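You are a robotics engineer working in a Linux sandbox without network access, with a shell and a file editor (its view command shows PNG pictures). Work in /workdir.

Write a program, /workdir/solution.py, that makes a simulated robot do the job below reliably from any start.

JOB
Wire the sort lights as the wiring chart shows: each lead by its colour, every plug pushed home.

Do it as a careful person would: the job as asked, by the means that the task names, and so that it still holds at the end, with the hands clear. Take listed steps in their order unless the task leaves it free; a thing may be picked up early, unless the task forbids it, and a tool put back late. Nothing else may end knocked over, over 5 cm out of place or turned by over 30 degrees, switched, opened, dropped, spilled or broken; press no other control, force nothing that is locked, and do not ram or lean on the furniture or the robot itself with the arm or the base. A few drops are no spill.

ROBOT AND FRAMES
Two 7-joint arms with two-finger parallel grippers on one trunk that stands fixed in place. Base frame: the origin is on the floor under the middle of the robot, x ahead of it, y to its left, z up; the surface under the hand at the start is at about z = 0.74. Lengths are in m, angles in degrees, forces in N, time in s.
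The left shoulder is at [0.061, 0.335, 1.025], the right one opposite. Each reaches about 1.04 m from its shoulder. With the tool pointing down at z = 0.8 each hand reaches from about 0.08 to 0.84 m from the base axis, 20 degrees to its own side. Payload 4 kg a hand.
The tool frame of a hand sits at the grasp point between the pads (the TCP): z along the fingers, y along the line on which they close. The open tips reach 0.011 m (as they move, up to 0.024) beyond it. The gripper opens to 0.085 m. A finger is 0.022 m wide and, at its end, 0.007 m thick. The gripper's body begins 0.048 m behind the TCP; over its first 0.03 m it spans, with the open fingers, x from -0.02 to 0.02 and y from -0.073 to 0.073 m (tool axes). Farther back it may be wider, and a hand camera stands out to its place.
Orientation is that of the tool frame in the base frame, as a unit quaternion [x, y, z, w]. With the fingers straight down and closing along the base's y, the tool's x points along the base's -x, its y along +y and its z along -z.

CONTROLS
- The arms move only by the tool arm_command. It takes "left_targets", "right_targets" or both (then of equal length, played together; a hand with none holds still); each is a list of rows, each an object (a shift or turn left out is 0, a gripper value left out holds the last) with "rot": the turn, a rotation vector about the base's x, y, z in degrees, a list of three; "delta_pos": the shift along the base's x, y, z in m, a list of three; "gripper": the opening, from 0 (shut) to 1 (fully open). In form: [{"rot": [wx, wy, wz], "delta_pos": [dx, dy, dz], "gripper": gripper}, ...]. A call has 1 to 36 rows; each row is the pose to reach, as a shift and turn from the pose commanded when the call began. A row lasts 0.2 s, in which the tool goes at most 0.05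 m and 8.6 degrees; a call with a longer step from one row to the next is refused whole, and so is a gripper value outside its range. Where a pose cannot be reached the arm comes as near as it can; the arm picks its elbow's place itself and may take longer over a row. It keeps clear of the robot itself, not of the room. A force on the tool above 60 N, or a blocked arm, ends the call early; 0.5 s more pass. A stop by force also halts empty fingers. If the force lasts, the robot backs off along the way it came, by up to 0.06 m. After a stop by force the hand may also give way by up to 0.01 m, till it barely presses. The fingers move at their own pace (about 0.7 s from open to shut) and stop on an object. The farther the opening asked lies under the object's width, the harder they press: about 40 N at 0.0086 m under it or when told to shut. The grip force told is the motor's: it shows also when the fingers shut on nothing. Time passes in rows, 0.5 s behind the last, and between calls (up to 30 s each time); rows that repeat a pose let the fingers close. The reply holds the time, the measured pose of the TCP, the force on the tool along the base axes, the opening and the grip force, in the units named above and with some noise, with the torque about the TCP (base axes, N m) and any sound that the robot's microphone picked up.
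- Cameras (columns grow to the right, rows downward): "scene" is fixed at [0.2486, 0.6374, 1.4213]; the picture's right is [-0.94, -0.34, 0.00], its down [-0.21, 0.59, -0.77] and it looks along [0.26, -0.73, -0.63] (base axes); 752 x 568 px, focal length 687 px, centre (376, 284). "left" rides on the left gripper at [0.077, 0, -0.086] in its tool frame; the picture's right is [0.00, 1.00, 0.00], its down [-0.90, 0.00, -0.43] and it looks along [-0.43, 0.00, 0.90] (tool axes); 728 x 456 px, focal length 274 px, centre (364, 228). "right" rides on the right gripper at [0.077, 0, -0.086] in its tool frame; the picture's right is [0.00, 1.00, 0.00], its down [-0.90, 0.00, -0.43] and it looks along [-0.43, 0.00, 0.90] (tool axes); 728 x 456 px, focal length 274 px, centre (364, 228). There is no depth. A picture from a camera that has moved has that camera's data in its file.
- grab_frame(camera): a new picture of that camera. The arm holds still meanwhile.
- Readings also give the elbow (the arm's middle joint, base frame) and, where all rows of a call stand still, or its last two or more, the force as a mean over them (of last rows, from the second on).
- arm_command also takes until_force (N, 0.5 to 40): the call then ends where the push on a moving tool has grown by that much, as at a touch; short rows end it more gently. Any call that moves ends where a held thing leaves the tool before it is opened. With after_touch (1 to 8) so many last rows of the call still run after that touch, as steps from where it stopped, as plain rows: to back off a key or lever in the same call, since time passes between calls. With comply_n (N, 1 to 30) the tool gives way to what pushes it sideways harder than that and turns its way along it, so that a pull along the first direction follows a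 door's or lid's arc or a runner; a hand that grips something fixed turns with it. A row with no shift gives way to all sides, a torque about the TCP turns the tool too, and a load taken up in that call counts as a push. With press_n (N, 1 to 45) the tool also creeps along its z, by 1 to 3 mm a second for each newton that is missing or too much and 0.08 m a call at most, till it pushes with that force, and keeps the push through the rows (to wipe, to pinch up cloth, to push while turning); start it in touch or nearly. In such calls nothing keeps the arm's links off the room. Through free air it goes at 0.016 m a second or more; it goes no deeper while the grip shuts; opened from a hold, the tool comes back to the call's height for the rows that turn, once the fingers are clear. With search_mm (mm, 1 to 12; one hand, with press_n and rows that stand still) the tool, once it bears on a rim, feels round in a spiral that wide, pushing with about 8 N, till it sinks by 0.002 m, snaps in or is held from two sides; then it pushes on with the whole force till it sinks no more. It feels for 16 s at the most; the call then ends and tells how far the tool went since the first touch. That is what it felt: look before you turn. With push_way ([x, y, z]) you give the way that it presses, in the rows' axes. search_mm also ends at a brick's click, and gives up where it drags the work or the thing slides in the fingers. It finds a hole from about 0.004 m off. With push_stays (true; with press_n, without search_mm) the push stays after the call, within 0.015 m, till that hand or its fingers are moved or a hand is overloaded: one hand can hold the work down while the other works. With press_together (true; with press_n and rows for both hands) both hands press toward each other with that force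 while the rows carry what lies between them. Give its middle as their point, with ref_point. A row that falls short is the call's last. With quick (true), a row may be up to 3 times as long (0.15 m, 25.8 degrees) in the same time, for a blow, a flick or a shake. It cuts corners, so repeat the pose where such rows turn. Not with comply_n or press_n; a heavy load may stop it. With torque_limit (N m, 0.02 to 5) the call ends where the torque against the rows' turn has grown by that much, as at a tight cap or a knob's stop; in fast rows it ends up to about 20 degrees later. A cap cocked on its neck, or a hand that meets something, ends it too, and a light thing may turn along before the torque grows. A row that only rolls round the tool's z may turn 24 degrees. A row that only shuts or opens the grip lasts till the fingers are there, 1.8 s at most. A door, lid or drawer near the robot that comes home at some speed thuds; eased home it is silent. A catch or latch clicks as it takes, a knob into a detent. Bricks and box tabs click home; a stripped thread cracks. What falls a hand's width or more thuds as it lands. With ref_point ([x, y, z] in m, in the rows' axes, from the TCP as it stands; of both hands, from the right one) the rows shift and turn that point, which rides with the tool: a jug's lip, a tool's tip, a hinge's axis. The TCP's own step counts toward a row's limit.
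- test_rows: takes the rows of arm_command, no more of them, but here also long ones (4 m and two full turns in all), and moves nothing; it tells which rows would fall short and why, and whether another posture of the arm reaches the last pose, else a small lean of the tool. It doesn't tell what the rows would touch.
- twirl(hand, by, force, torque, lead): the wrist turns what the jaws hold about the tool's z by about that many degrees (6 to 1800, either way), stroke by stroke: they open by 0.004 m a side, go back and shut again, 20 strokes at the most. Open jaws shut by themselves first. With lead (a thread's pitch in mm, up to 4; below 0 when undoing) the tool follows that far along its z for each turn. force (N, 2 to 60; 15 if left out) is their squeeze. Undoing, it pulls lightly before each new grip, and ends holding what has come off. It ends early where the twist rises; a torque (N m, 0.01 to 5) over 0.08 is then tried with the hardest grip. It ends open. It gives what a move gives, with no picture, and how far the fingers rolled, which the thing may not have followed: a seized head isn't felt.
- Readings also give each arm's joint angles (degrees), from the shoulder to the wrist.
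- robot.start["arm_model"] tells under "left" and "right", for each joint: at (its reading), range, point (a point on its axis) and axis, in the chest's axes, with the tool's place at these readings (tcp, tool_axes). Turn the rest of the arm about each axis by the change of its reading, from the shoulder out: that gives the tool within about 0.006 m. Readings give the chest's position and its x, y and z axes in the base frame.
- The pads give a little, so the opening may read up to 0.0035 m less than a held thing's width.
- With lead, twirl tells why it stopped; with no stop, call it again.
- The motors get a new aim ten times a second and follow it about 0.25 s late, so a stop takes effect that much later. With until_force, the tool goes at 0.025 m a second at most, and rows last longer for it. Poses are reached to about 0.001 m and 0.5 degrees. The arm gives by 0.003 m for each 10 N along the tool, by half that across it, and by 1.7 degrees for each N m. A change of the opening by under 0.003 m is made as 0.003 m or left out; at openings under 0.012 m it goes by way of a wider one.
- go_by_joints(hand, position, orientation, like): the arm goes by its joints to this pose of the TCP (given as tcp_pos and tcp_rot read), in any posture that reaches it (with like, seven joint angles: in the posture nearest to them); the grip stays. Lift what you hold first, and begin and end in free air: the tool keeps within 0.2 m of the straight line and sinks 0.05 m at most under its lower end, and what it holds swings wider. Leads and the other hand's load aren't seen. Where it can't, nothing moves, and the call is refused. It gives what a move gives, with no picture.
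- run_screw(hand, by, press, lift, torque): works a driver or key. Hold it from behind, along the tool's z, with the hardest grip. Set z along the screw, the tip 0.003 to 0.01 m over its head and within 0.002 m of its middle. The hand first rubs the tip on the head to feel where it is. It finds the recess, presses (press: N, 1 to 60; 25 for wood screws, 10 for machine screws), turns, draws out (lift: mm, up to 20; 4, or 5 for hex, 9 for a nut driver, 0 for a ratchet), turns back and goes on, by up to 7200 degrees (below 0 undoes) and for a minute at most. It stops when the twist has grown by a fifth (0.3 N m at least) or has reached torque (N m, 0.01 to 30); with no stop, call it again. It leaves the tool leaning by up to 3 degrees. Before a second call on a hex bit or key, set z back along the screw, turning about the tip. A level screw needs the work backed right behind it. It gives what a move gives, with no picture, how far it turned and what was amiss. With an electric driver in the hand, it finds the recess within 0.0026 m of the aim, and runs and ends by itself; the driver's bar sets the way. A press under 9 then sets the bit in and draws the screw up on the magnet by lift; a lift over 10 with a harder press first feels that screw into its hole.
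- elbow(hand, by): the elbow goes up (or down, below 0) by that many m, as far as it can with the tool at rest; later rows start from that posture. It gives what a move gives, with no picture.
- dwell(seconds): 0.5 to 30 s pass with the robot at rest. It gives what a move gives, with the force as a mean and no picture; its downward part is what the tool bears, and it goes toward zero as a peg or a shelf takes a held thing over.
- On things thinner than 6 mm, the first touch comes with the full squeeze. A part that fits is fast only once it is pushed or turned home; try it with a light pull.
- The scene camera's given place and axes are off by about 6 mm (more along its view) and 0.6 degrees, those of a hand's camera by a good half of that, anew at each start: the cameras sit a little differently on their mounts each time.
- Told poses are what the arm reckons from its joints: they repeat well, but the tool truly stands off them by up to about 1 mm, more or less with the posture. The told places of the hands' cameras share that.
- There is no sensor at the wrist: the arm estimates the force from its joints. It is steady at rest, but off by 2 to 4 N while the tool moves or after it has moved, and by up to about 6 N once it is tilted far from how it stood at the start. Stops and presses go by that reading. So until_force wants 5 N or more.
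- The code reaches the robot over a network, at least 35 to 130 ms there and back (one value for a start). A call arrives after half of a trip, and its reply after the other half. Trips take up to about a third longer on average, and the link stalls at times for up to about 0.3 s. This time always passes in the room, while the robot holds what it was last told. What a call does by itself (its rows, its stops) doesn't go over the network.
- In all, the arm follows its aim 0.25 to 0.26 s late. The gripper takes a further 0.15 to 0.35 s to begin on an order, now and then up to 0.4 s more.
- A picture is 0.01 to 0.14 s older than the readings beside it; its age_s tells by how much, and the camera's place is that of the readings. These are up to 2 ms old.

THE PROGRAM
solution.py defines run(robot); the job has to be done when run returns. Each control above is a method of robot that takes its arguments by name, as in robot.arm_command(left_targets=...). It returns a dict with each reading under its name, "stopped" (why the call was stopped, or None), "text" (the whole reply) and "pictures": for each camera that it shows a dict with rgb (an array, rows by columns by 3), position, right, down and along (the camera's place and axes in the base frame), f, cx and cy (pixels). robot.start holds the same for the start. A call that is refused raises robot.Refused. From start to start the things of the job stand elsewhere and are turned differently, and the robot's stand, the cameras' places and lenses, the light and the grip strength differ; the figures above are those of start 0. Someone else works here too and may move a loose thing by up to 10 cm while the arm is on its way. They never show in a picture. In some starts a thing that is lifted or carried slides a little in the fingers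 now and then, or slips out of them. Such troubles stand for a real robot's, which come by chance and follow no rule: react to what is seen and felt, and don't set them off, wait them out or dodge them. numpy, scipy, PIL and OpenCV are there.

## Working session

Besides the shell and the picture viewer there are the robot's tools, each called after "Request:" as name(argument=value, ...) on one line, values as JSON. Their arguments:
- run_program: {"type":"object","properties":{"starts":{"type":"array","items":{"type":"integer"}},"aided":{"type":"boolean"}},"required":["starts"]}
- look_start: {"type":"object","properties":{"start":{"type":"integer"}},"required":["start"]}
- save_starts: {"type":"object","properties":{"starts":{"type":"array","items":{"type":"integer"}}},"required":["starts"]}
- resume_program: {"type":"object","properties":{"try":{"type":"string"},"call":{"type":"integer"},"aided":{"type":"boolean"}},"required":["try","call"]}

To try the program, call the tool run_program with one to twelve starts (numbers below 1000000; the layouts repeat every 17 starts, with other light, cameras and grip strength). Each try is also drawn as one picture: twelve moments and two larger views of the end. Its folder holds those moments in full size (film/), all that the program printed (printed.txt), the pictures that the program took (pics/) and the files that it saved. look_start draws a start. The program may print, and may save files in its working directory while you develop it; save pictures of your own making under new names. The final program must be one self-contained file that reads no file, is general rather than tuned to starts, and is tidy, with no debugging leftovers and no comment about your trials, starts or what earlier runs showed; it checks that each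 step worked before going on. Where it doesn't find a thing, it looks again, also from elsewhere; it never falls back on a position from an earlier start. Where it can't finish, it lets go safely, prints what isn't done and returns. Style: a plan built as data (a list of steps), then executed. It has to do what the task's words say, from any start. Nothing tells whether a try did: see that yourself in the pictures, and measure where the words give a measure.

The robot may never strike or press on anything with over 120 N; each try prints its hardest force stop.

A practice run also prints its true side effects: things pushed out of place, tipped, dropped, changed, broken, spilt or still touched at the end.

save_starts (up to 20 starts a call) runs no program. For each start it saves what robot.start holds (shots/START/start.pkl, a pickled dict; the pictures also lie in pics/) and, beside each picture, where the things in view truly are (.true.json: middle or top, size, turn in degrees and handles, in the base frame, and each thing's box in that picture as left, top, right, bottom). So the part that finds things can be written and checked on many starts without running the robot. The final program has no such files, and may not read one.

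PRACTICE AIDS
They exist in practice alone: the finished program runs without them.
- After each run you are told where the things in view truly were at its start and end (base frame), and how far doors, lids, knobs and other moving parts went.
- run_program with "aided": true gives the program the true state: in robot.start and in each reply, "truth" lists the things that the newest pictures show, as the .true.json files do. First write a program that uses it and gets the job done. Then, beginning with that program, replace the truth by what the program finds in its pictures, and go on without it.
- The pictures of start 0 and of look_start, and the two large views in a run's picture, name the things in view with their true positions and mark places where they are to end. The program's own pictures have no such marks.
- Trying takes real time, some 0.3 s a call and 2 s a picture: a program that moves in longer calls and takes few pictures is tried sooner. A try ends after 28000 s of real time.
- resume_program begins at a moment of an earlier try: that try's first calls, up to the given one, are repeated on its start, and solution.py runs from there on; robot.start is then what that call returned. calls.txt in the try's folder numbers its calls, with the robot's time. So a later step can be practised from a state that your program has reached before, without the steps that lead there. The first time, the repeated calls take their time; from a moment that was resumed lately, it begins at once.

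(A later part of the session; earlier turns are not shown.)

View /workdir/v/scenes0.png

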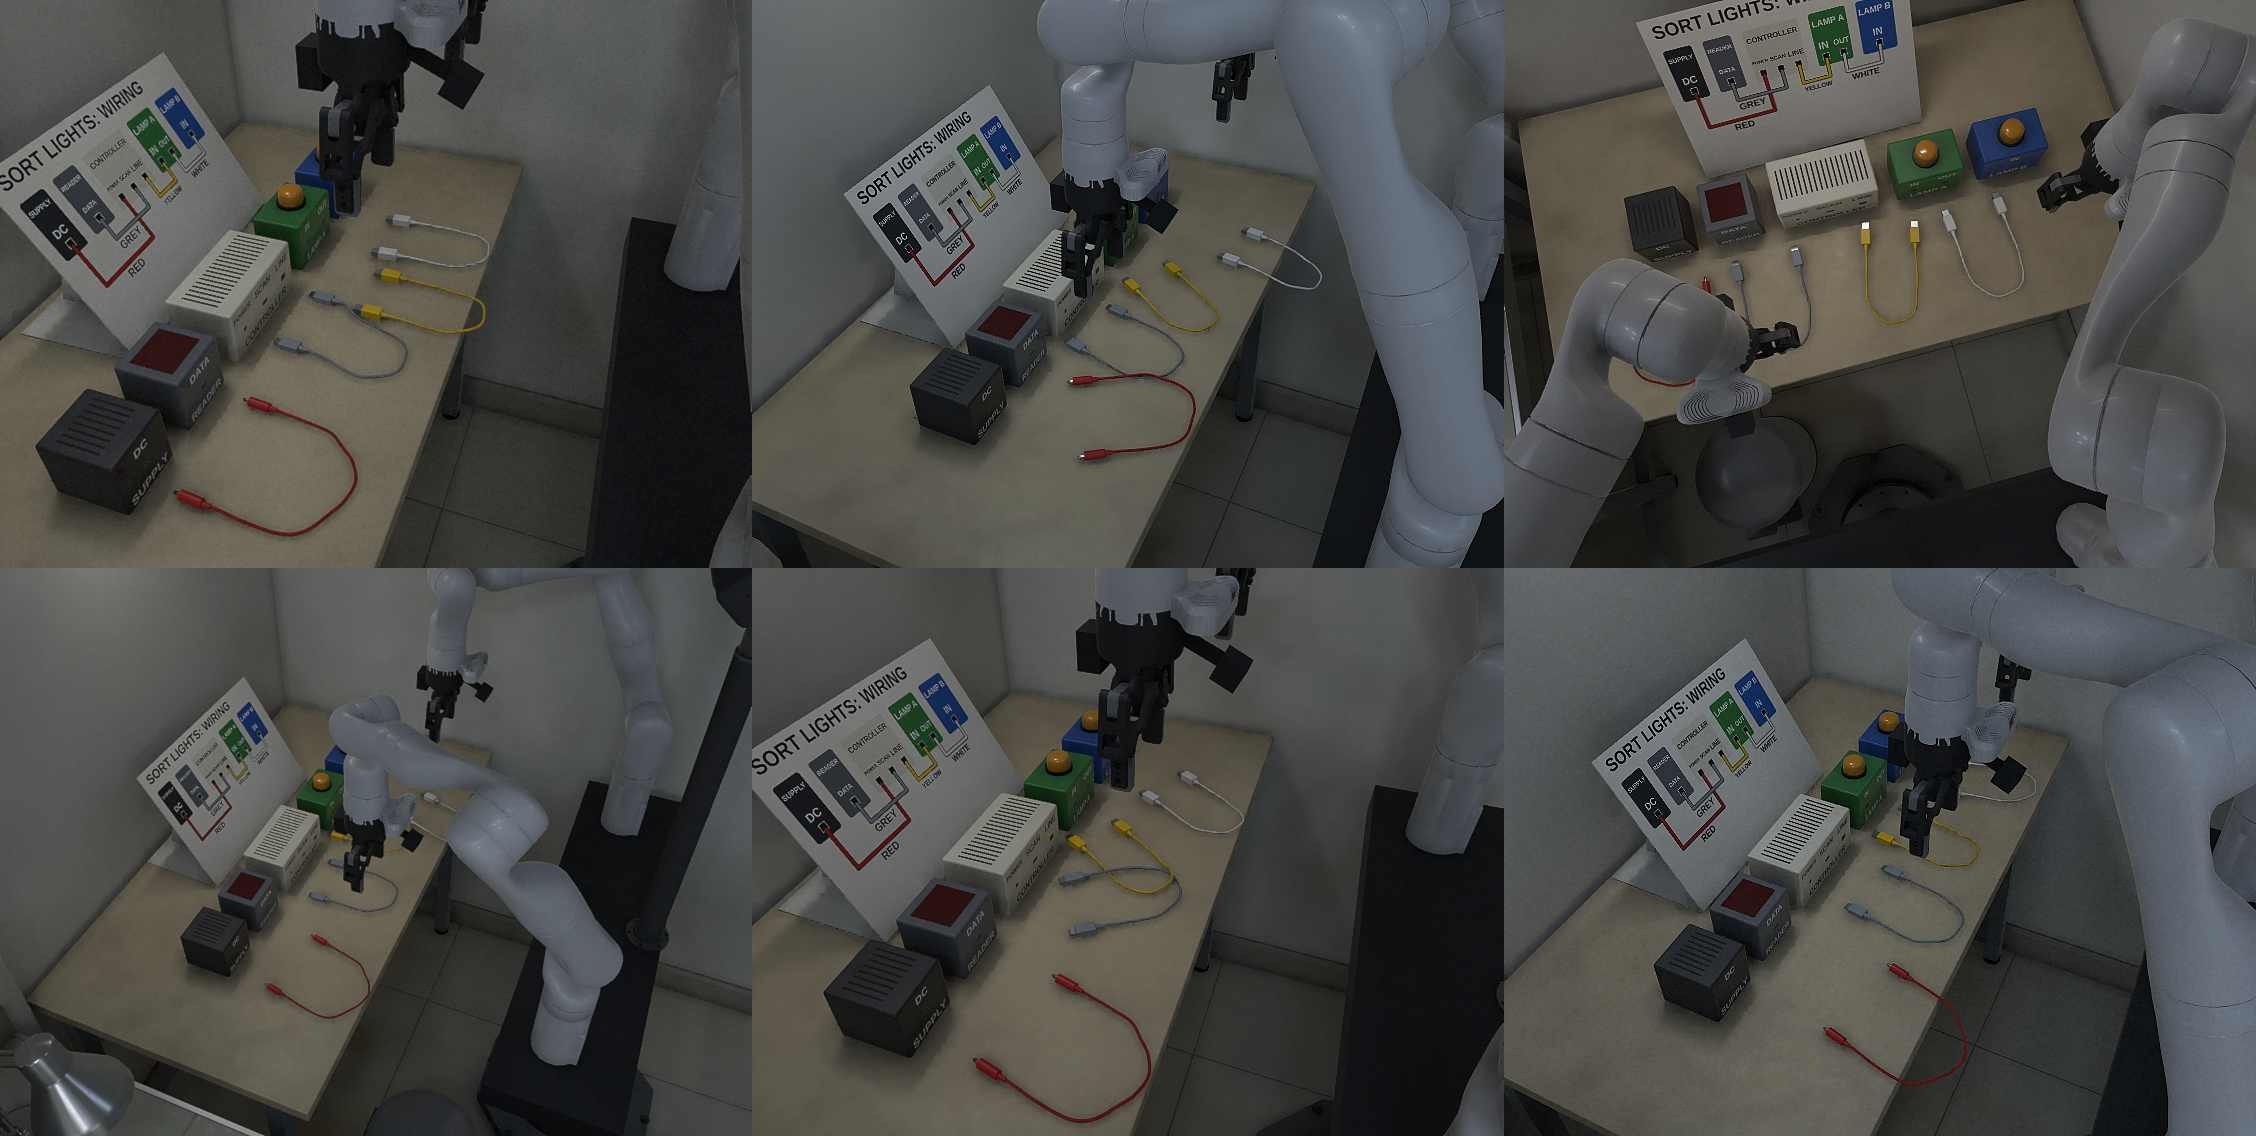

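View /workdir/v/scenes1.png

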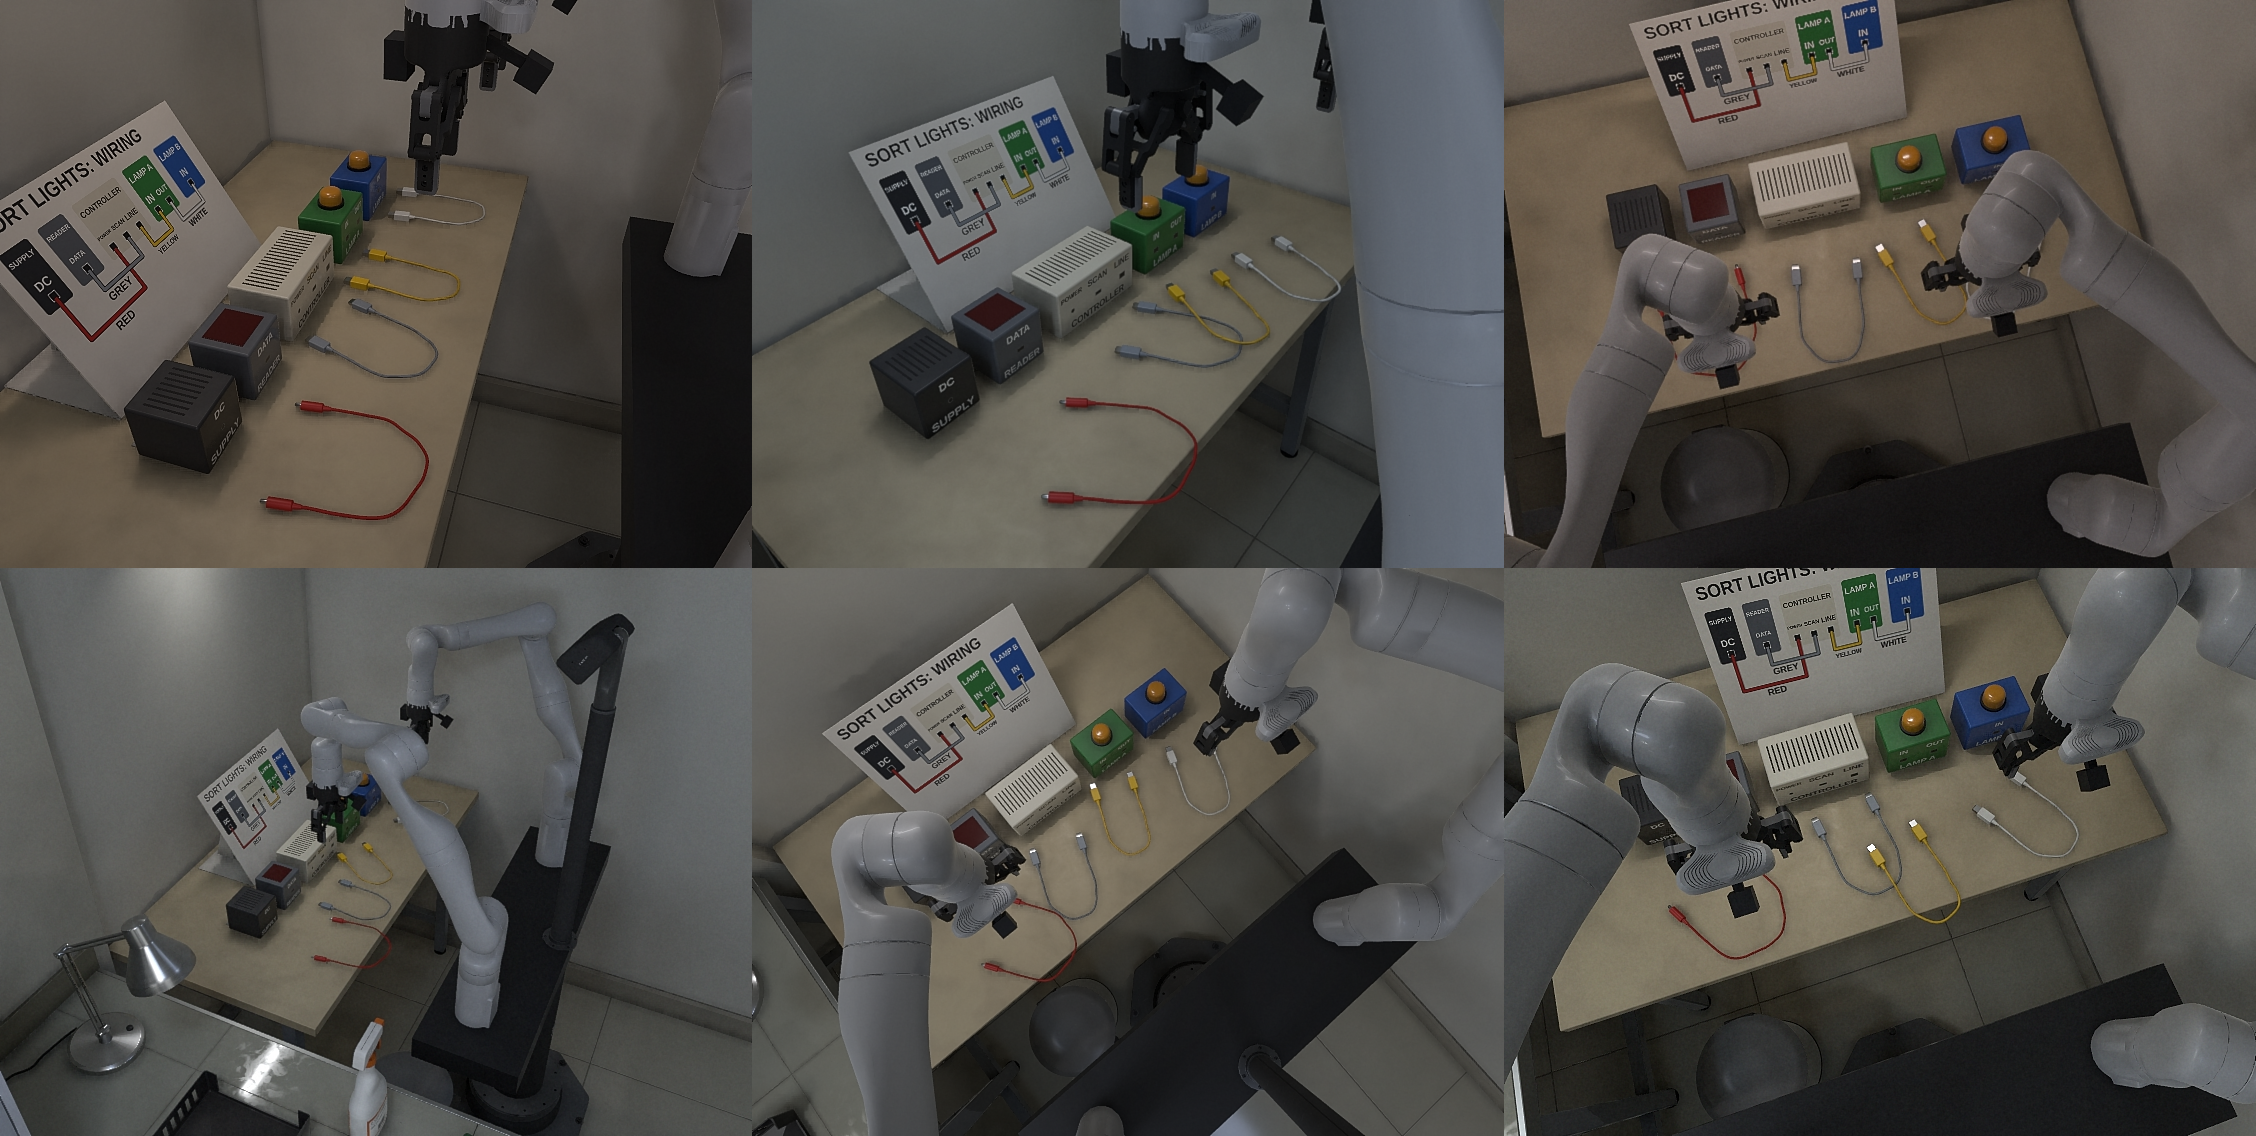

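View /workdir/v/scenes2.png

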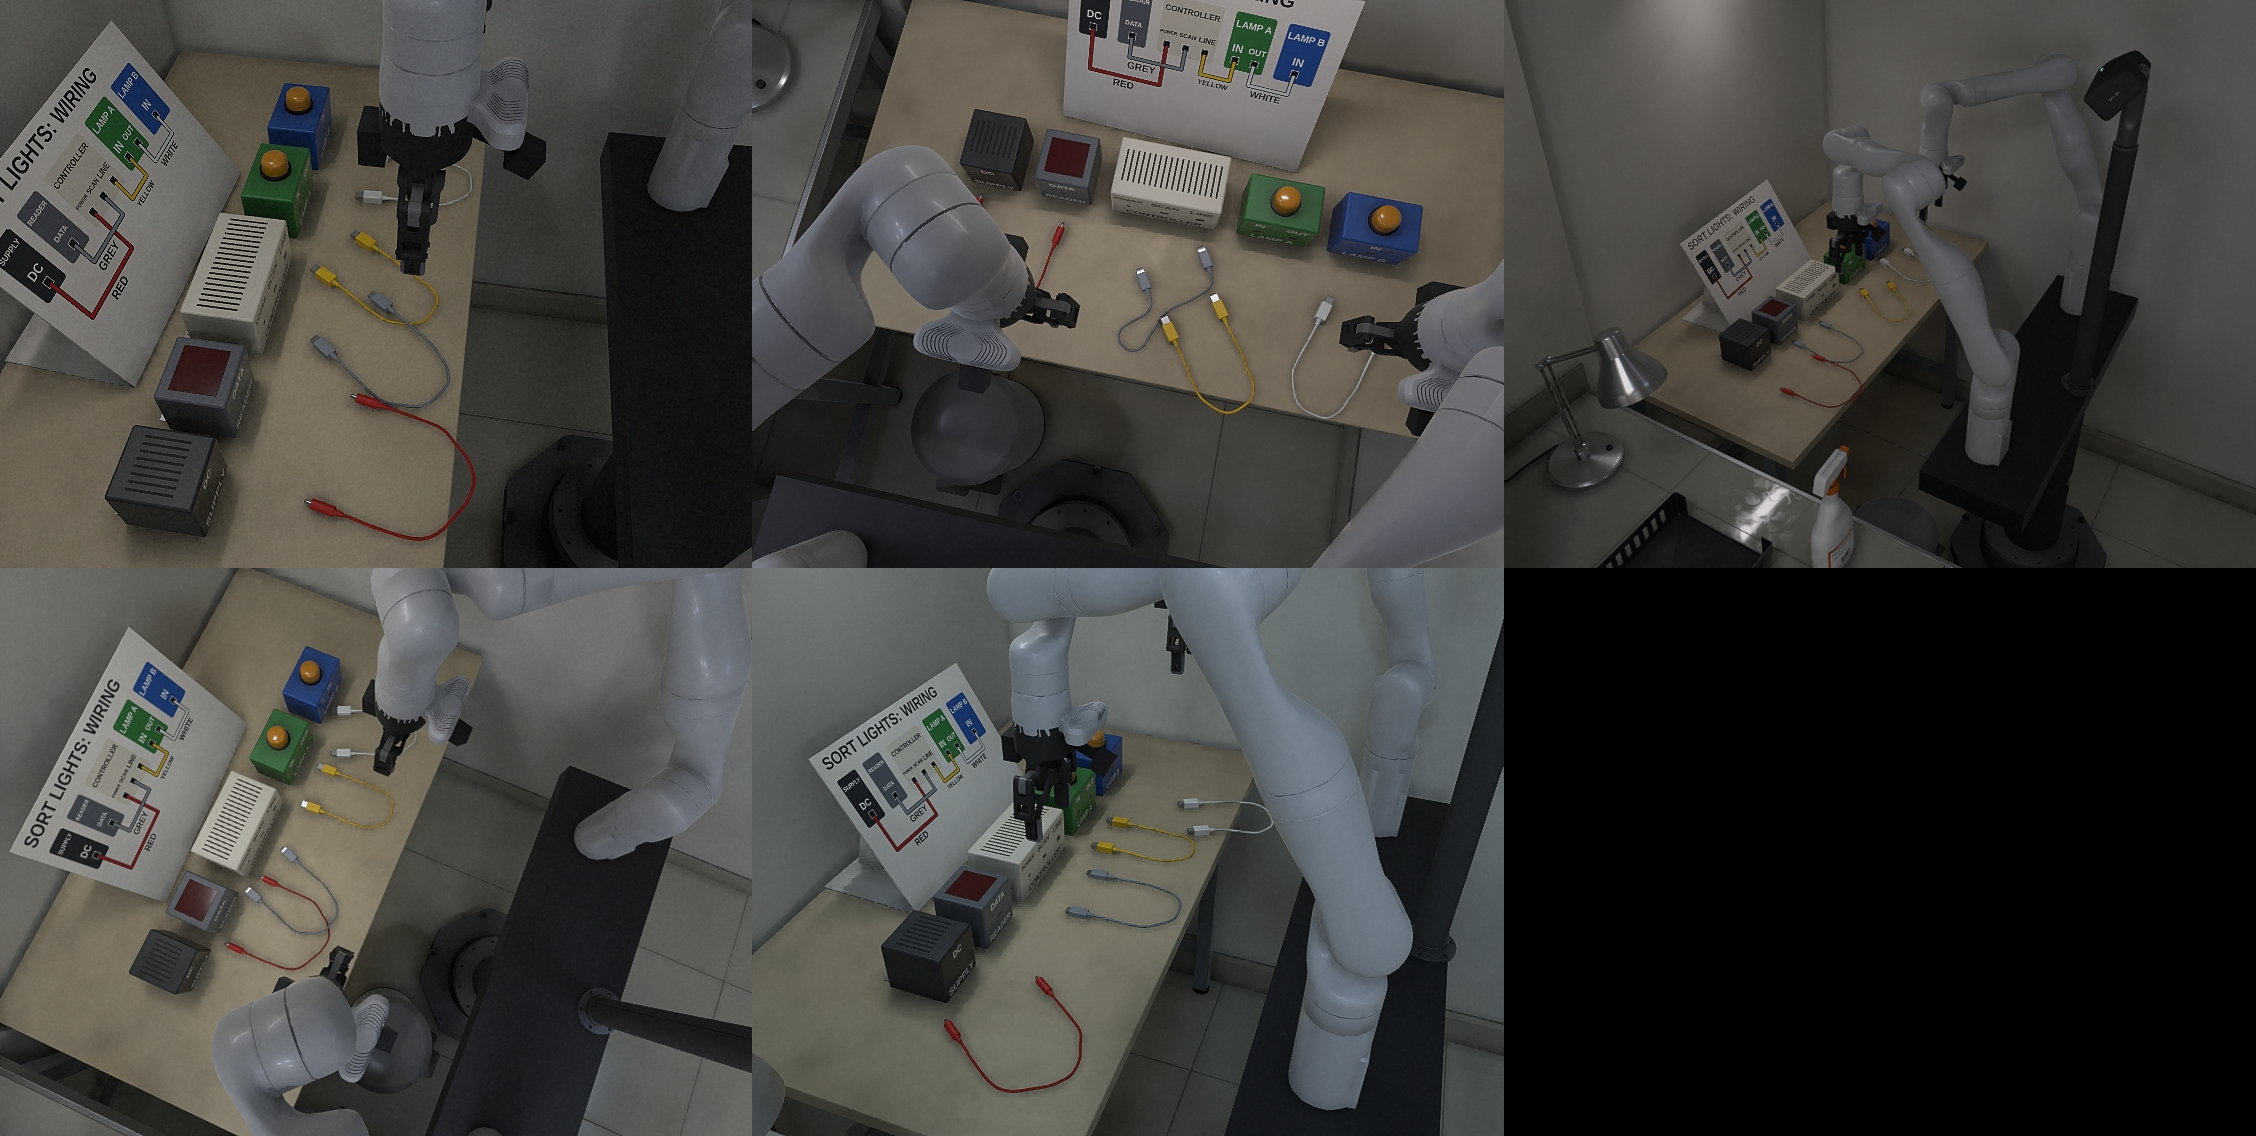

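```bash
cd /workdir; python3 -c "
from PIL import Image
import numpy as np, json, pickle
for g in range(3):
    ims=[Image.open(f'shots/{i}/pics/000_left.png').convert('RGB') for i in range(g*6,min(17,g*6+6))]
    W,H=ims[0].size
    m=Image.new('RGB',(W*3,H*2))
    for k,im in enumerate(ims): m.paste(im,((k%3)*W,(k//3)*H))
    m.save(f'v/left{g}.png')
for i in range(17):
    s=pickle.load(open(f'shots/{i}/start.pkl','rb'))
    print(i,s['left_tcp_pos'],s['right_tcp_pos'],s['left_tcp_rot'],s['chest position'])
    for c in ['left','right','scene']:
        p=s['pictures'][c]; print('    ',c,p['f'],p['cx'],p['cy'],p['rgb'].shape, np.round(p['position']-(s[c+'_tcp_pos'] if c!='scene' else 0),4),p['along'])
    seen={}
    for c in ['left','right','scene']:
        for t in json.load(open(f'shots/{i}/pics/000_{c}.true.json'))['things']:
            seen[(t['name'],tuple(t['centre']))]=t
    for k,t in sorted(seen.items()):
        if 'lead' not in t['name']: print('  ',t['name'],t['centre'],t['size'],t['yaw'],t['tilt'],t['foot_top_z'])
"
```

```text
0 [0.4398, 0.1351, 1.1022] [0.4259, -0.1725, 1.1151] [0.0, 1.0, 0.0, 0.0] [-0.0, -0.0001, 1.0248]
     left 274.5 364.0 228.0 (456, 728, 3) [-0.0772 -0.0002  0.0863] [ 4.300e-01 -4.000e-04 -9.028e-01]
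     right 274.5 364.0 228.0 (456, 728, 3) [-0.0773  0.0007  0.0867] [ 0.4307  0.0013 -0.9025]
     scene 686.7 376.0 284.0 (568, 752, 3) [0.2486 0.6374 1.4213] [ 0.2621 -0.729  -0.6323]
   grey plug [0.589, -0.077, 0.745] [0.017, 0.011, 0.049] -93.0 90 [0.74, 0.751]
   grey plug [0.595, 0.033, 0.745] [0.017, 0.011, 0.049] -93.0 90 [0.74, 0.751]
   red plug [0.585, 0.145, 0.746] [0.013, 0.013, 0.05] -94.0 90 [0.74, 0.753]
   red plug [0.595, 0.295, 0.746] [0.013, 0.013, 0.05] -94.0 90 [0.74, 0.753]
   white plug [0.535, -0.212, 0.747] [0.017, 0.014, 0.053] -85.0 90 [0.74, 0.754]
   white plug [0.543, -0.311, 0.747] [0.017, 0.014, 0.053] -85.0 90 [0.74, 0.754]
   yellow plug [0.511, -0.159, 0.747] [0.017, 0.014, 0.053] -90.0 90 [0.74, 0.754]
   yellow plug [0.511, -0.069, 0.747] [0.017, 0.014, 0.053] -90.0 90 [0.74, 0.754]
1 [0.4955, 0.2248, 1.0321] [0.4819, -0.2513, 1.0485] [0.0, 1.0, -0.001, 0.001] [0.0001, -0.0, 1.0247]
     left 274.5 364.0 228.0 (456, 728, 3) [-0.0761  0.0005  0.0838] [ 0.4312 -0.0011 -0.9022]
     right 274.5 364.0 228.0 (456, 728, 3) [-0.0754 -0.0002  0.0869] [ 4.297e-01  6.000e-04 -9.029e-01]
     scene 780.3 376.0 284.0 (568, 752, 3) [0.1451 0.906  1.612 ] [ 0.3219 -0.7198 -0.6151]
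   grey plug [0.586, -0.016, 0.745] [0.017, 0.011, 0.049] -100.0 90 [0.74, 0.751]
   grey plug [0.612, 0.092, 0.745] [0.017, 0.011, 0.049] -104.0 90 [0.74, 0.751]
   red plug [0.485, 0.282, 0.746] [0.013, 0.013, 0.05] -56.0 90 [0.74, 0.753]
   red plug [0.566, 0.159, 0.747] [0.013, 0.013, 0.05] -59.0 89 [0.739, 0.754]
   white plug [0.44, -0.333, 0.747] [0.017, 0.014, 0.053] -99.0 90 [0.74, 0.754]
   white plug [0.456, -0.234, 0.747] [0.017, 0.014, 0.053] -99.0 90 [0.74, 0.754]
   yellow plug [0.544, -0.163, 0.747] [0.017, 0.014, 0.053] -122.0 90 [0.74, 0.754]
   yellow plug [0.592, -0.087, 0.747] [0.017, 0.014, 0.053] -122.0 90 [0.74, 0.754]
2 [0.4502, 0.0931, 1.0569] [0.5461, -0.392, 1.0332] [0.001, 1.0, 0.0, 0.0] [-0.0, 0.0001, 1.0248]
     left 274.5 364.0 228.0 (456, 728, 3) [-0.0763  0.      0.086 ] [ 0.4291 -0.0012 -0.9032]
     right 274.5 364.0 228.0 (456, 728, 3) [-0.0773 -0.0009  0.0868] [ 0.4296 -0.0011 -0.9031]
     scene 596.7 376.0 284.0 (568, 752, 3) [ 0.3443 -0.0527  1.806 ] [ 0.1905 -0.0499 -0.9804]
   grey plug [0.639, 0.025, 0.745] [0.017, 0.011, 0.049] -90.0 90 [0.74, 0.751]
   grey plug [0.639, 0.135, 0.745] [0.017, 0.011, 0.049] -90.0 90 [0.74, 0.751]
   red plug [0.625, 0.196, 0.746] [0.013, 0.013, 0.05] -93.0 90 [0.74, 0.753]
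   red plug [0.634, 0.345, 0.746] [0.013, 0.013, 0.05] -93.0 90 [0.74, 0.753]
   white plug [0.633, -0.261, 0.747] [0.017, 0.014, 0.053] -85.0 90 [0.74, 0.754]
   white plug [0.642, -0.361, 0.747] [0.017, 0.014, 0.053] -85.0 90 [0.74, 0.754]
   yellow plug [0.628, -0.194, 0.747] [0.017, 0.014, 0.053] -103.0 90 [0.74, 0.754]
   yellow plug [0.647, -0.106, 0.747] [0.017, 0.014, 0.053] -103.0 90 [0.74, 0.754]
3 [0.4459, 0.3102, 1.0392] [0.451, -0.0887, 1.0805] [0.002, 1.0, 0.001, 0.001] [-0.0001, -0.0001, 1.0247]
     left 274.5 364.0 228.0 (456, 728, 3) [-0.0767  0.0003  0.0858] [ 0.4317  0.0017 -0.902 ]
     right 274.5 364.0 228.0 (456, 728, 3) [-0.0769 -0.0012  0.087 ] [ 0.4299  0.0014 -0.9029]
     scene 780.3 376.0 284.0 (568, 752, 3) [0.0576 1.1774 2.0177] [ 0.2792 -0.6583 -0.6991]
   grey plug [0.626, 0.172, 0.745] [0.017, 0.011, 0.049] -88.0 90 [0.74, 0.751]
   grey plug [0.63, 0.062, 0.745] [0.017, 0.011, 0.049] -88.0 90 [0.74, 0.751]
   red plug [0.571, 0.28, 0.746] [0.013, 0.013, 0.05] -101.0 90 [0.74, 0.753]
   red plug [0.601, 0.427, 0.746] [0.013, 0.013, 0.05] -102.0 90 [0.74, 0.753]
   white plug [0.515, -0.236, 0.747] [0.017, 0.014, 0.053] -106.0 90 [0.74, 0.754]
   white plug [0.542, -0.14, 0.747] [0.017, 0.014, 0.053] -106.0 90 [0.74, 0.754]
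   yellow plug [0.669, -0.111, 0.747] [0.017, 0.014, 0.053] -91.0 90 [0.74, 0.754]
   yellow plug [0.67, -0.021, 0.747] [0.017, 0.014, 0.053] -91.0 90 [0.74, 0.754]
4 [0.4383, 0.1405, 1.0936] [0.4207, -0.1864, 1.1181] [0.0, 1.0, 0.0, 0.0] [0.0, -0.0001, 1.0248]
     left 274.5 364.0 228.0 (456, 728, 3) [-0.0768 -0.0005  0.086 ] [ 0.4323 -0.001  -0.9017]
     right 274.5 364.0 228.0 (456, 728, 3) [-0.0779  0.      0.087 ] [ 4.327e-01 -7.000e-04 -9.015e-01]
     scene 637.0 376.0 284.0 (568, 752, 3) [0.2691 0.6467 1.4127] [ 0.2603 -0.7209 -0.6422]
   grey plug [0.535, 0.073, 0.745] [0.017, 0.011, 0.049] -54.0 90 [0.74, 0.751]
   grey plug [0.593, -0.021, 0.746] [0.017, 0.011, 0.049] -52.0 88 [0.74, 0.752]
   red plug [0.52, 0.172, 0.746] [0.013, 0.013, 0.05] -103.0 90 [0.74, 0.753]
   red plug [0.554, 0.318, 0.746] [0.013, 0.013, 0.05] -103.0 90 [0.74, 0.753]
   white plug [0.5, -0.356, 0.747] [0.017, 0.014, 0.053] -119.0 90 [0.74, 0.754]
   white plug [0.549, -0.269, 0.747] [0.017, 0.014, 0.053] -119.0 90 [0.74, 0.754]
   yellow plug [0.565, -0.166, 0.747] [0.017, 0.014, 0.053] -122.0 90 [0.74, 0.754]
   yellow plug [0.622, -0.101, 0.747] [0.017, 0.014, 0.053] -119.0 90 [0.74, 0.754]
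5 [0.4433, 0.1235, 1.0971] [0.4683, -0.276, 1.0552] [0.0, 1.0, 0.001, 0.001] [-0.0002, 0.0001, 1.0247]
     left 274.5 364.0 228.0 (456, 728, 3) [-0.077  -0.0004  0.0861] [ 4.315e-01  7.000e-04 -9.021e-01]
     right 274.5 364.0 228.0 (456, 728, 3) [-0.0776 -0.0001  0.0866] [ 0.4315 -0.     -0.9022]
     scene 780.3 376.0 284.0 (568, 752, 3) [0.1917 0.7738 1.7129] [ 0.301  -0.6536 -0.6944]
   grey plug [0.596, -0.104, 0.745] [0.017, 0.011, 0.049] -99.0 90 [0.74, 0.751]
   grey plug [0.612, 0.004, 0.745] [0.017, 0.011, 0.049] -99.0 90 [0.74, 0.751]
   red plug [0.498, 0.09, 0.746] [0.013, 0.013, 0.05] -103.0 90 [0.739, 0.754]
   red plug [0.532, 0.235, 0.746] [0.013, 0.013, 0.05] -103.0 90 [0.739, 0.754]
   white plug [0.585, -0.35, 0.747] [0.017, 0.014, 0.053] -76.0 90 [0.74, 0.754]
   white plug [0.609, -0.447, 0.747] [0.017, 0.014, 0.053] -76.0 90 [0.74, 0.754]
   yellow plug [0.634, -0.264, 0.747] [0.017, 0.014, 0.053] -97.0 90 [0.74, 0.754]
   yellow plug [0.646, -0.175, 0.747] [0.017, 0.014, 0.053] -97.0 90 [0.74, 0.754]
6 [0.4349, 0.1492, 1.0988] [0.4279, -0.1678, 1.0929] [0.0, 1.0, 0.0, 0.0] [-0.0002, -0.0001, 1.0246]
     left 274.5 364.0 228.0 (456, 728, 3) [-0.0774  0.0003  0.0856] [ 0.4311 -0.0018 -0.9024]
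     right 274.5 364.0 228.0 (456, 728, 3) [-0.077  -0.001   0.0871] [ 0.4308 -0.0017 -0.9024]
     scene 629.4 376.0 284.0 (568, 752, 3) [0.315  0.7207 1.376 ] [ 0.247  -0.7629 -0.5975]
   grey plug [0.577, -0.025, 0.745] [0.017, 0.011, 0.049] -107.0 90 [0.74, 0.751]
   grey plug [0.608, 0.08, 0.745] [0.017, 0.011, 0.049] -107.0 90 [0.74, 0.751]
   red plug [0.55, 0.348, 0.746] [0.013, 0.013, 0.05] -82.0 90 [0.74, 0.753]
   red plug [0.571, 0.199, 0.746] [0.013, 0.013, 0.05] -82.0 90 [0.74, 0.753]
   white plug [0.594, -0.316, 0.747] [0.017, 0.014, 0.053] -84.0 90 [0.74, 0.754]
   white plug [0.605, -0.416, 0.747] [0.017, 0.014, 0.053] -84.0 90 [0.74, 0.754]
   yellow plug [0.598, -0.171, 0.747] [0.017, 0.014, 0.053] -92.0 90 [0.74, 0.754]
   yellow plug [0.601, -0.081, 0.747] [0.017, 0.014, 0.053] -92.0 90 [0.74, 0.754]
7 [0.4422, 0.1254, 1.0937] [0.4023, -0.2233, 1.0949] [0.0, 1.0, 0.0, 0.0] [-0.0002, 0.0002, 1.0248]
     left 274.5 364.0 228.0 (456, 728, 3) [-0.0765 -0.0002  0.0848] [ 0.4305  0.     -0.9026]
     right 274.5 364.0 228.0 (456, 728, 3) [-0.0773  0.0004  0.0867] [ 4.322e-01 -1.000e-04 -9.018e-01]
     scene 629.7 376.0 284.0 (568, 752, 3) [0.1079 0.5867 1.3844] [ 0.4992 -0.6271 -0.598 ]
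   grey plug [0.545, 0.044, 0.745] [0.017, 0.011, 0.049] -66.0 90 [0.74, 0.751]
   grey plug [0.59, -0.057, 0.745] [0.017, 0.011, 0.049] -66.0 90 [0.74, 0.751]
   red plug [0.453, 0.292, 0.746] [0.013, 0.013, 0.05] -55.0 90 [0.74, 0.753]
   red plug [0.539, 0.169, 0.746] [0.013, 0.013, 0.05] -55.0 90 [0.74, 0.753]
   white plug [0.505, -0.364, 0.747] [0.017, 0.014, 0.053] -107.0 90 [0.74, 0.754]
   white plug [0.535, -0.269, 0.747] [0.017, 0.014, 0.053] -107.0 90 [0.74, 0.754]
   yellow plug [0.538, -0.198, 0.747] [0.017, 0.014, 0.053] -114.0 90 [0.74, 0.754]
   yellow plug [0.574, -0.116, 0.747] [0.017, 0.014, 0.053] -115.0 90 [0.74, 0.754]
8 [0.4382, 0.1402, 1.0502] [0.4157, -0.1965, 1.1113] [-0.001, 1.0, 0.0, 0.0] [0.0, 0.0001, 1.0247]
     left 274.5 364.0 228.0 (456, 728, 3) [-0.0765  0.0004  0.0859] [ 4.285e-01  1.000e-04 -9.035e-01]
     right 274.5 364.0 228.0 (456, 728, 3) [-0.0766 -0.0014  0.0867] [ 4.302e-01  8.000e-04 -9.027e-01]
     scene 780.3 376.0 284.0 (568, 752, 3) [ 0.2363 -0.0093  2.1287] [ 0.1895 -0.0471 -0.9808]
   grey plug [0.535, -0.061, 0.745] [0.017, 0.011, 0.049] -97.0 90 [0.74, 0.751]
   grey plug [0.549, 0.048, 0.745] [0.017, 0.011, 0.049] -97.0 90 [0.74, 0.751]
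   red plug [0.56, 0.296, 0.746] [0.013, 0.013, 0.05] -85.0 90 [0.74, 0.753]
   red plug [0.573, 0.146, 0.746] [0.013, 0.013, 0.05] -85.0 90 [0.74, 0.753]
   white plug [0.513, -0.39, 0.747] [0.017, 0.014, 0.053] -120.0 90 [0.74, 0.754]
   white plug [0.562, -0.303, 0.747] [0.017, 0.014, 0.053] -120.0 90 [0.74, 0.754]
   yellow plug [0.548, -0.116, 0.747] [0.017, 0.014, 0.053] -72.0 90 [0.74, 0.754]
   yellow plug [0.575, -0.202, 0.747] [0.017, 0.014, 0.053] -72.0 90 [0.74, 0.754]
9 [0.514, 0.1759, 1.0357] [0.4698, -0.2733, 1.0453] [0.0, 1.0, 0.0, 0.0] [-0.0001, 0.0, 1.0247]
     left 274.5 364.0 228.0 (456, 728, 3) [-0.0763  0.0003  0.0861] [ 4.297e-01 -6.000e-04 -9.030e-01]
     right 274.5 364.0 228.0 (456, 728, 3) [-0.0764 -0.001   0.0869] [ 0.4306 -0.001  -0.9026]
     scene 780.3 376.0 284.0 (568, 752, 3) [-0.2677  1.5369  2.1559] [ 0.3386 -0.7182 -0.6079]
   grey plug [0.551, 0.039, 0.745] [0.017, 0.011, 0.049] -92.0 90 [0.74, 0.751]
   grey plug [0.554, 0.149, 0.745] [0.017, 0.011, 0.049] -92.0 90 [0.74, 0.751]
   red plug [0.472, 0.333, 0.746] [0.013, 0.013, 0.05] -79.0 90 [0.739, 0.753]
   red plug [0.499, 0.187, 0.746] [0.013, 0.013, 0.05] -79.0 90 [0.74, 0.753]
   white plug [0.536, -0.313, 0.747] [0.017, 0.014, 0.053] -56.0 90 [0.74, 0.754]
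   white plug [0.592, -0.396, 0.747] [0.017, 0.014, 0.053] -56.0 90 [0.74, 0.754]
   yellow plug [0.569, -0.138, 0.747] [0.017, 0.014, 0.053] -122.0 90 [0.74, 0.754]
   yellow plug [0.617, -0.061, 0.747] [0.017, 0.014, 0.053] -122.0 90 [0.74, 0.754]
10 [0.5187, 0.1641, 1.0408] [0.4616, -0.2865, 1.0898] [-0.001, 1.0, 0.0, 0.001] [-0.0, 0.0002, 1.0249]
     left 274.5 364.0 228.0 (456, 728, 3) [-0.0766 -0.0004  0.0862] [ 4.300e-01  1.000e-04 -9.029e-01]
     right 274.5 364.0 228.0 (456, 728, 3) [-0.0775 -0.0004  0.0867] [ 0.4295 -0.0016 -0.9031]
     scene 473.9 376.0 284.0 (568, 752, 3) [0.3052 0.0541 1.7785] [ 0.151  -0.1253 -0.9805]
   grey plug [0.55, -0.012, 0.745] [0.017, 0.011, 0.049] -111.0 90 [0.74, 0.751]
   grey plug [0.589, 0.091, 0.745] [0.017, 0.011, 0.049] -111.0 90 [0.74, 0.751]
   red plug [0.459, 0.307, 0.746] [0.013, 0.013, 0.05] -56.0 90 [0.74, 0.753]
   red plug [0.544, 0.183, 0.746] [0.013, 0.013, 0.05] -56.0 90 [0.74, 0.753]
   white plug [0.541, -0.396, 0.747] [0.017, 0.014, 0.053] -110.0 90 [0.74, 0.754]
   white plug [0.576, -0.302, 0.747] [0.017, 0.014, 0.053] -110.0 90 [0.74, 0.754]
   wiring chart [0.884, 0.026, 0.873] [0.42, 0.193, 0.265] -91.0 0 [0.74, 1.005]
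   yellow plug [0.586, -0.192, 0.747] [0.017, 0.014, 0.053] -112.0 90 [0.74, 0.754]
   yellow plug [0.619, -0.109, 0.747] [0.017, 0.014, 0.053] -112.0 90 [0.74, 0.754]
11 [0.4429, 0.1237, 1.0682] [0.4647, -0.282, 1.0447] [0.0, 1.0, 0.0, -0.001] [-0.0001, -0.0001, 1.0247]
     left 274.5 364.0 228.0 (456, 728, 3) [-0.0769 -0.0002  0.0856] [ 4.282e-01 -3.000e-04 -9.037e-01]
     right 274.5 364.0 228.0 (456, 728, 3) [-0.0763  0.0008  0.0868] [ 4.307e-01 -1.000e-04 -9.025e-01]
     scene 575.7 376.0 284.0 (568, 752, 3) [0.1836 0.0407 1.7353] [ 0.3035 -0.1017 -0.9474]
   grey plug [0.581, 0.026, 0.745] [0.017, 0.011, 0.049] -82.0 90 [0.74, 0.751]
   grey plug [0.597, -0.083, 0.745] [0.017, 0.011, 0.049] -82.0 90 [0.74, 0.751]
   red plug [0.505, 0.306, 0.746] [0.013, 0.013, 0.05] -59.0 90 [0.74, 0.753]
   red plug [0.582, 0.177, 0.746] [0.013, 0.013, 0.05] -59.0 90 [0.74, 0.753]
   white plug [0.51, -0.273, 0.747] [0.017, 0.014, 0.053] -58.0 90 [0.74, 0.754]
   white plug [0.563, -0.358, 0.747] [0.017, 0.014, 0.053] -58.0 90 [0.74, 0.754]
   yellow plug [0.496, -0.058, 0.747] [0.017, 0.014, 0.053] -76.0 89 [0.74, 0.754]
   yellow plug [0.517, -0.145, 0.747] [0.017, 0.014, 0.053] -76.0 90 [0.74, 0.754]
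12 [0.4436, 0.122, 1.0821] [0.4183, -0.1911, 1.0928] [0.001, 1.0, -0.001, 0.0] [-0.0001, -0.0001, 1.0249]
     left 274.5 364.0 228.0 (456, 728, 3) [-0.0773  0.      0.0861] [ 0.4311 -0.0011 -0.9023]
     right 274.5 364.0 228.0 (456, 728, 3) [-0.0764  0.001   0.0867] [ 0.432   0.001  -0.9019]
     scene 703.8 376.0 284.0 (568, 752, 3) [0.4104 0.5669 1.5641] [ 0.0969 -0.5997 -0.7944]
   grey plug [0.501, -0.028, 0.746] [0.017, 0.011, 0.049] -126.0 88 [0.74, 0.752]
   grey plug [0.567, 0.061, 0.745] [0.017, 0.011, 0.049] -126.0 90 [0.74, 0.751]
   red plug [0.495, 0.133, 0.746] [0.013, 0.013, 0.05] -101.0 90 [0.74, 0.753]
   red plug [0.523, 0.28, 0.746] [0.013, 0.013, 0.05] -101.0 90 [0.74, 0.753]
   white plug [0.55, -0.234, 0.747] [0.017, 0.014, 0.053] -88.0 90 [0.74, 0.754]
   white plug [0.554, -0.334, 0.747] [0.017, 0.014, 0.053] -87.0 90 [0.74, 0.754]
   yellow plug [0.544, -0.138, 0.747] [0.017, 0.014, 0.053] -121.0 90 [0.74, 0.754]
   yellow plug [0.591, -0.061, 0.747] [0.017, 0.014, 0.053] -121.0 90 [0.74, 0.754]
13 [0.453, 0.0793, 1.0932] [0.4988, -0.349, 1.0589] [-0.001, 1.0, 0.0, -0.001] [0.0, -0.0, 1.025]
     left 274.5 364.0 228.0 (456, 728, 3) [-0.0761  0.0002  0.0857] [ 0.4285  0.0012 -0.9036]
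     right 274.5 364.0 228.0 (456, 728, 3) [-0.0766 -0.0012  0.0869] [ 4.304e-01  9.000e-04 -9.027e-01]
     scene 642.7 376.0 284.0 (568, 752, 3) [ 0.3665 -0.0697  1.7953] [ 0.1994  0.0418 -0.979 ]
   grey plug [0.587, -0.045, 0.745] [0.017, 0.011, 0.049] -58.0 90 [0.74, 0.751]
   grey plug [0.644, -0.138, 0.745] [0.017, 0.011, 0.049] -58.0 90 [0.74, 0.751]
   red plug [0.636, 0.114, 0.746] [0.013, 0.013, 0.05] -98.0 90 [0.74, 0.753]
   red plug [0.658, 0.262, 0.746] [0.013, 0.013, 0.05] -98.0 90 [0.74, 0.753]
   white plug [0.569, -0.44, 0.747] [0.017, 0.014, 0.053] -107.0 90 [0.74, 0.754]
   white plug [0.598, -0.344, 0.747] [0.017, 0.014, 0.053] -107.0 90 [0.74, 0.754]
   yellow plug [0.514, -0.103, 0.747] [0.017, 0.014, 0.053] -54.0 90 [0.74, 0.754]
   yellow plug [0.567, -0.176, 0.747] [0.017, 0.014, 0.053] -54.0 90 [0.74, 0.754]
14 [0.5044, 0.2018, 1.0503] [0.4438, -0.1188, 1.0557] [0.001, 1.0, 0.0, 0.0] [0.0001, -0.0, 1.0247]
     left 274.5 364.0 228.0 (456, 728, 3) [-0.0765  0.0005  0.0859] [ 0.4302 -0.0011 -0.9027]
     right 274.5 364.0 228.0 (456, 728, 3) [-0.0768 -0.0012  0.087 ] [ 0.4336 -0.0025 -0.9011]
     scene 780.3 376.0 284.0 (568, 752, 3) [-0.3675  1.5617  2.0884] [ 0.4136 -0.7095 -0.5705]
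   grey plug [0.64, 0.121, 0.745] [0.017, 0.011, 0.049] -97.0 90 [0.74, 0.751]
   grey plug [0.654, 0.231, 0.745] [0.017, 0.011, 0.049] -97.0 90 [0.74, 0.751]
   red plug [0.57, 0.402, 0.746] [0.013, 0.013, 0.05] -88.0 90 [0.74, 0.753]
   red plug [0.575, 0.253, 0.746] [0.013, 0.013, 0.05] -88.0 90 [0.74, 0.753]
   white plug [0.623, -0.338, 0.747] [0.017, 0.014, 0.053] -111.0 90 [0.74, 0.754]
   white plug [0.658, -0.244, 0.747] [0.017, 0.014, 0.053] -111.0 90 [0.74, 0.754]
   yellow plug [0.573, -0.139, 0.747] [0.017, 0.014, 0.053] -125.0 90 [0.74, 0.754]
   yellow plug [0.625, -0.064, 0.747] [0.017, 0.014, 0.053] -125.0 90 [0.74, 0.754]
15 [0.4328, 0.1555, 1.0679] [0.4883, -0.2391, 1.0469] [0.0, 1.0, 0.0, 0.0] [-0.0, -0.0, 1.0249]
     left 274.5 364.0 228.0 (456, 728, 3) [-0.0765 -0.0003  0.0858] [ 4.306e-01  2.000e-04 -9.025e-01]
     right 274.5 364.0 228.0 (456, 728, 3) [-0.0781 -0.0003  0.0868] [ 0.432   0.     -0.9019]
     scene 502.8 376.0 284.0 (568, 752, 3) [0.3925 0.0606 1.7687] [ 0.0782 -0.1815 -0.9803]
   grey plug [0.636, -0.042, 0.745] [0.017, 0.011, 0.049] -108.0 90 [0.74, 0.751]
   grey plug [0.668, 0.063, 0.745] [0.017, 0.011, 0.049] -107.0 90 [0.74, 0.751]
   red plug [0.652, 0.024, 0.746] [0.013, 0.013, 0.05] -92.0 90 [0.74, 0.753]
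   red plug [0.657, 0.173, 0.746] [0.013, 0.013, 0.05] -91.0 90 [0.74, 0.753]
   white plug [0.626, -0.292, 0.747] [0.017, 0.014, 0.053] -67.0 90 [0.74, 0.754]
   white plug [0.666, -0.384, 0.747] [0.017, 0.014, 0.053] -67.0 90 [0.74, 0.754]
   yellow plug [0.635, -0.155, 0.747] [0.017, 0.014, 0.053] -88.0 90 [0.74, 0.754]
   yellow plug [0.639, -0.245, 0.747] [0.017, 0.014, 0.053] -88.0 90 [0.74, 0.754]
16 [0.4848, 0.2452, 1.0133] [0.4227, -0.1808, 1.0896] [0.0, 1.0, 0.0, 0.0] [0.0, -0.0001, 1.0249]
     left 274.5 364.0 228.0 (456, 728, 3) [-0.0771  0.0004  0.0861] [ 4.299e-01  3.000e-04 -9.029e-01]
     right 274.5 364.0 228.0 (456, 728, 3) [-0.0762 -0.0001  0.0869] [ 0.4299  0.0015 -0.9029]
     scene 780.3 376.0 284.0 (568, 752, 3) [0.0806 1.0467 1.5941] [ 0.2763 -0.7575 -0.5915]
   grey plug [0.497, 0.129, 0.745] [0.017, 0.011, 0.049] -86.0 90 [0.74, 0.751]
   grey plug [0.504, 0.019, 0.745] [0.017, 0.011, 0.049] -86.0 90 [0.74, 0.751]
   red plug [0.48, 0.306, 0.746] [0.013, 0.013, 0.05] -124.0 90 [0.74, 0.753]
   red plug [0.564, 0.43, 0.746] [0.013, 0.013, 0.05] -124.0 90 [0.74, 0.753]
   white plug [0.374, -0.179, 0.747] [0.017, 0.014, 0.053] -62.0 90 [0.74, 0.754]
   white plug [0.421, -0.267, 0.747] [0.017, 0.014, 0.053] -62.0 90 [0.74, 0.754]
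   yellow plug [0.526, -0.061, 0.747] [0.017, 0.014, 0.053] -88.0 90 [0.74, 0.754]
   yellow plug [0.53, -0.151, 0.747] [0.017, 0.014, 0.053] -87.0 90 [0.74, 0.754]
```

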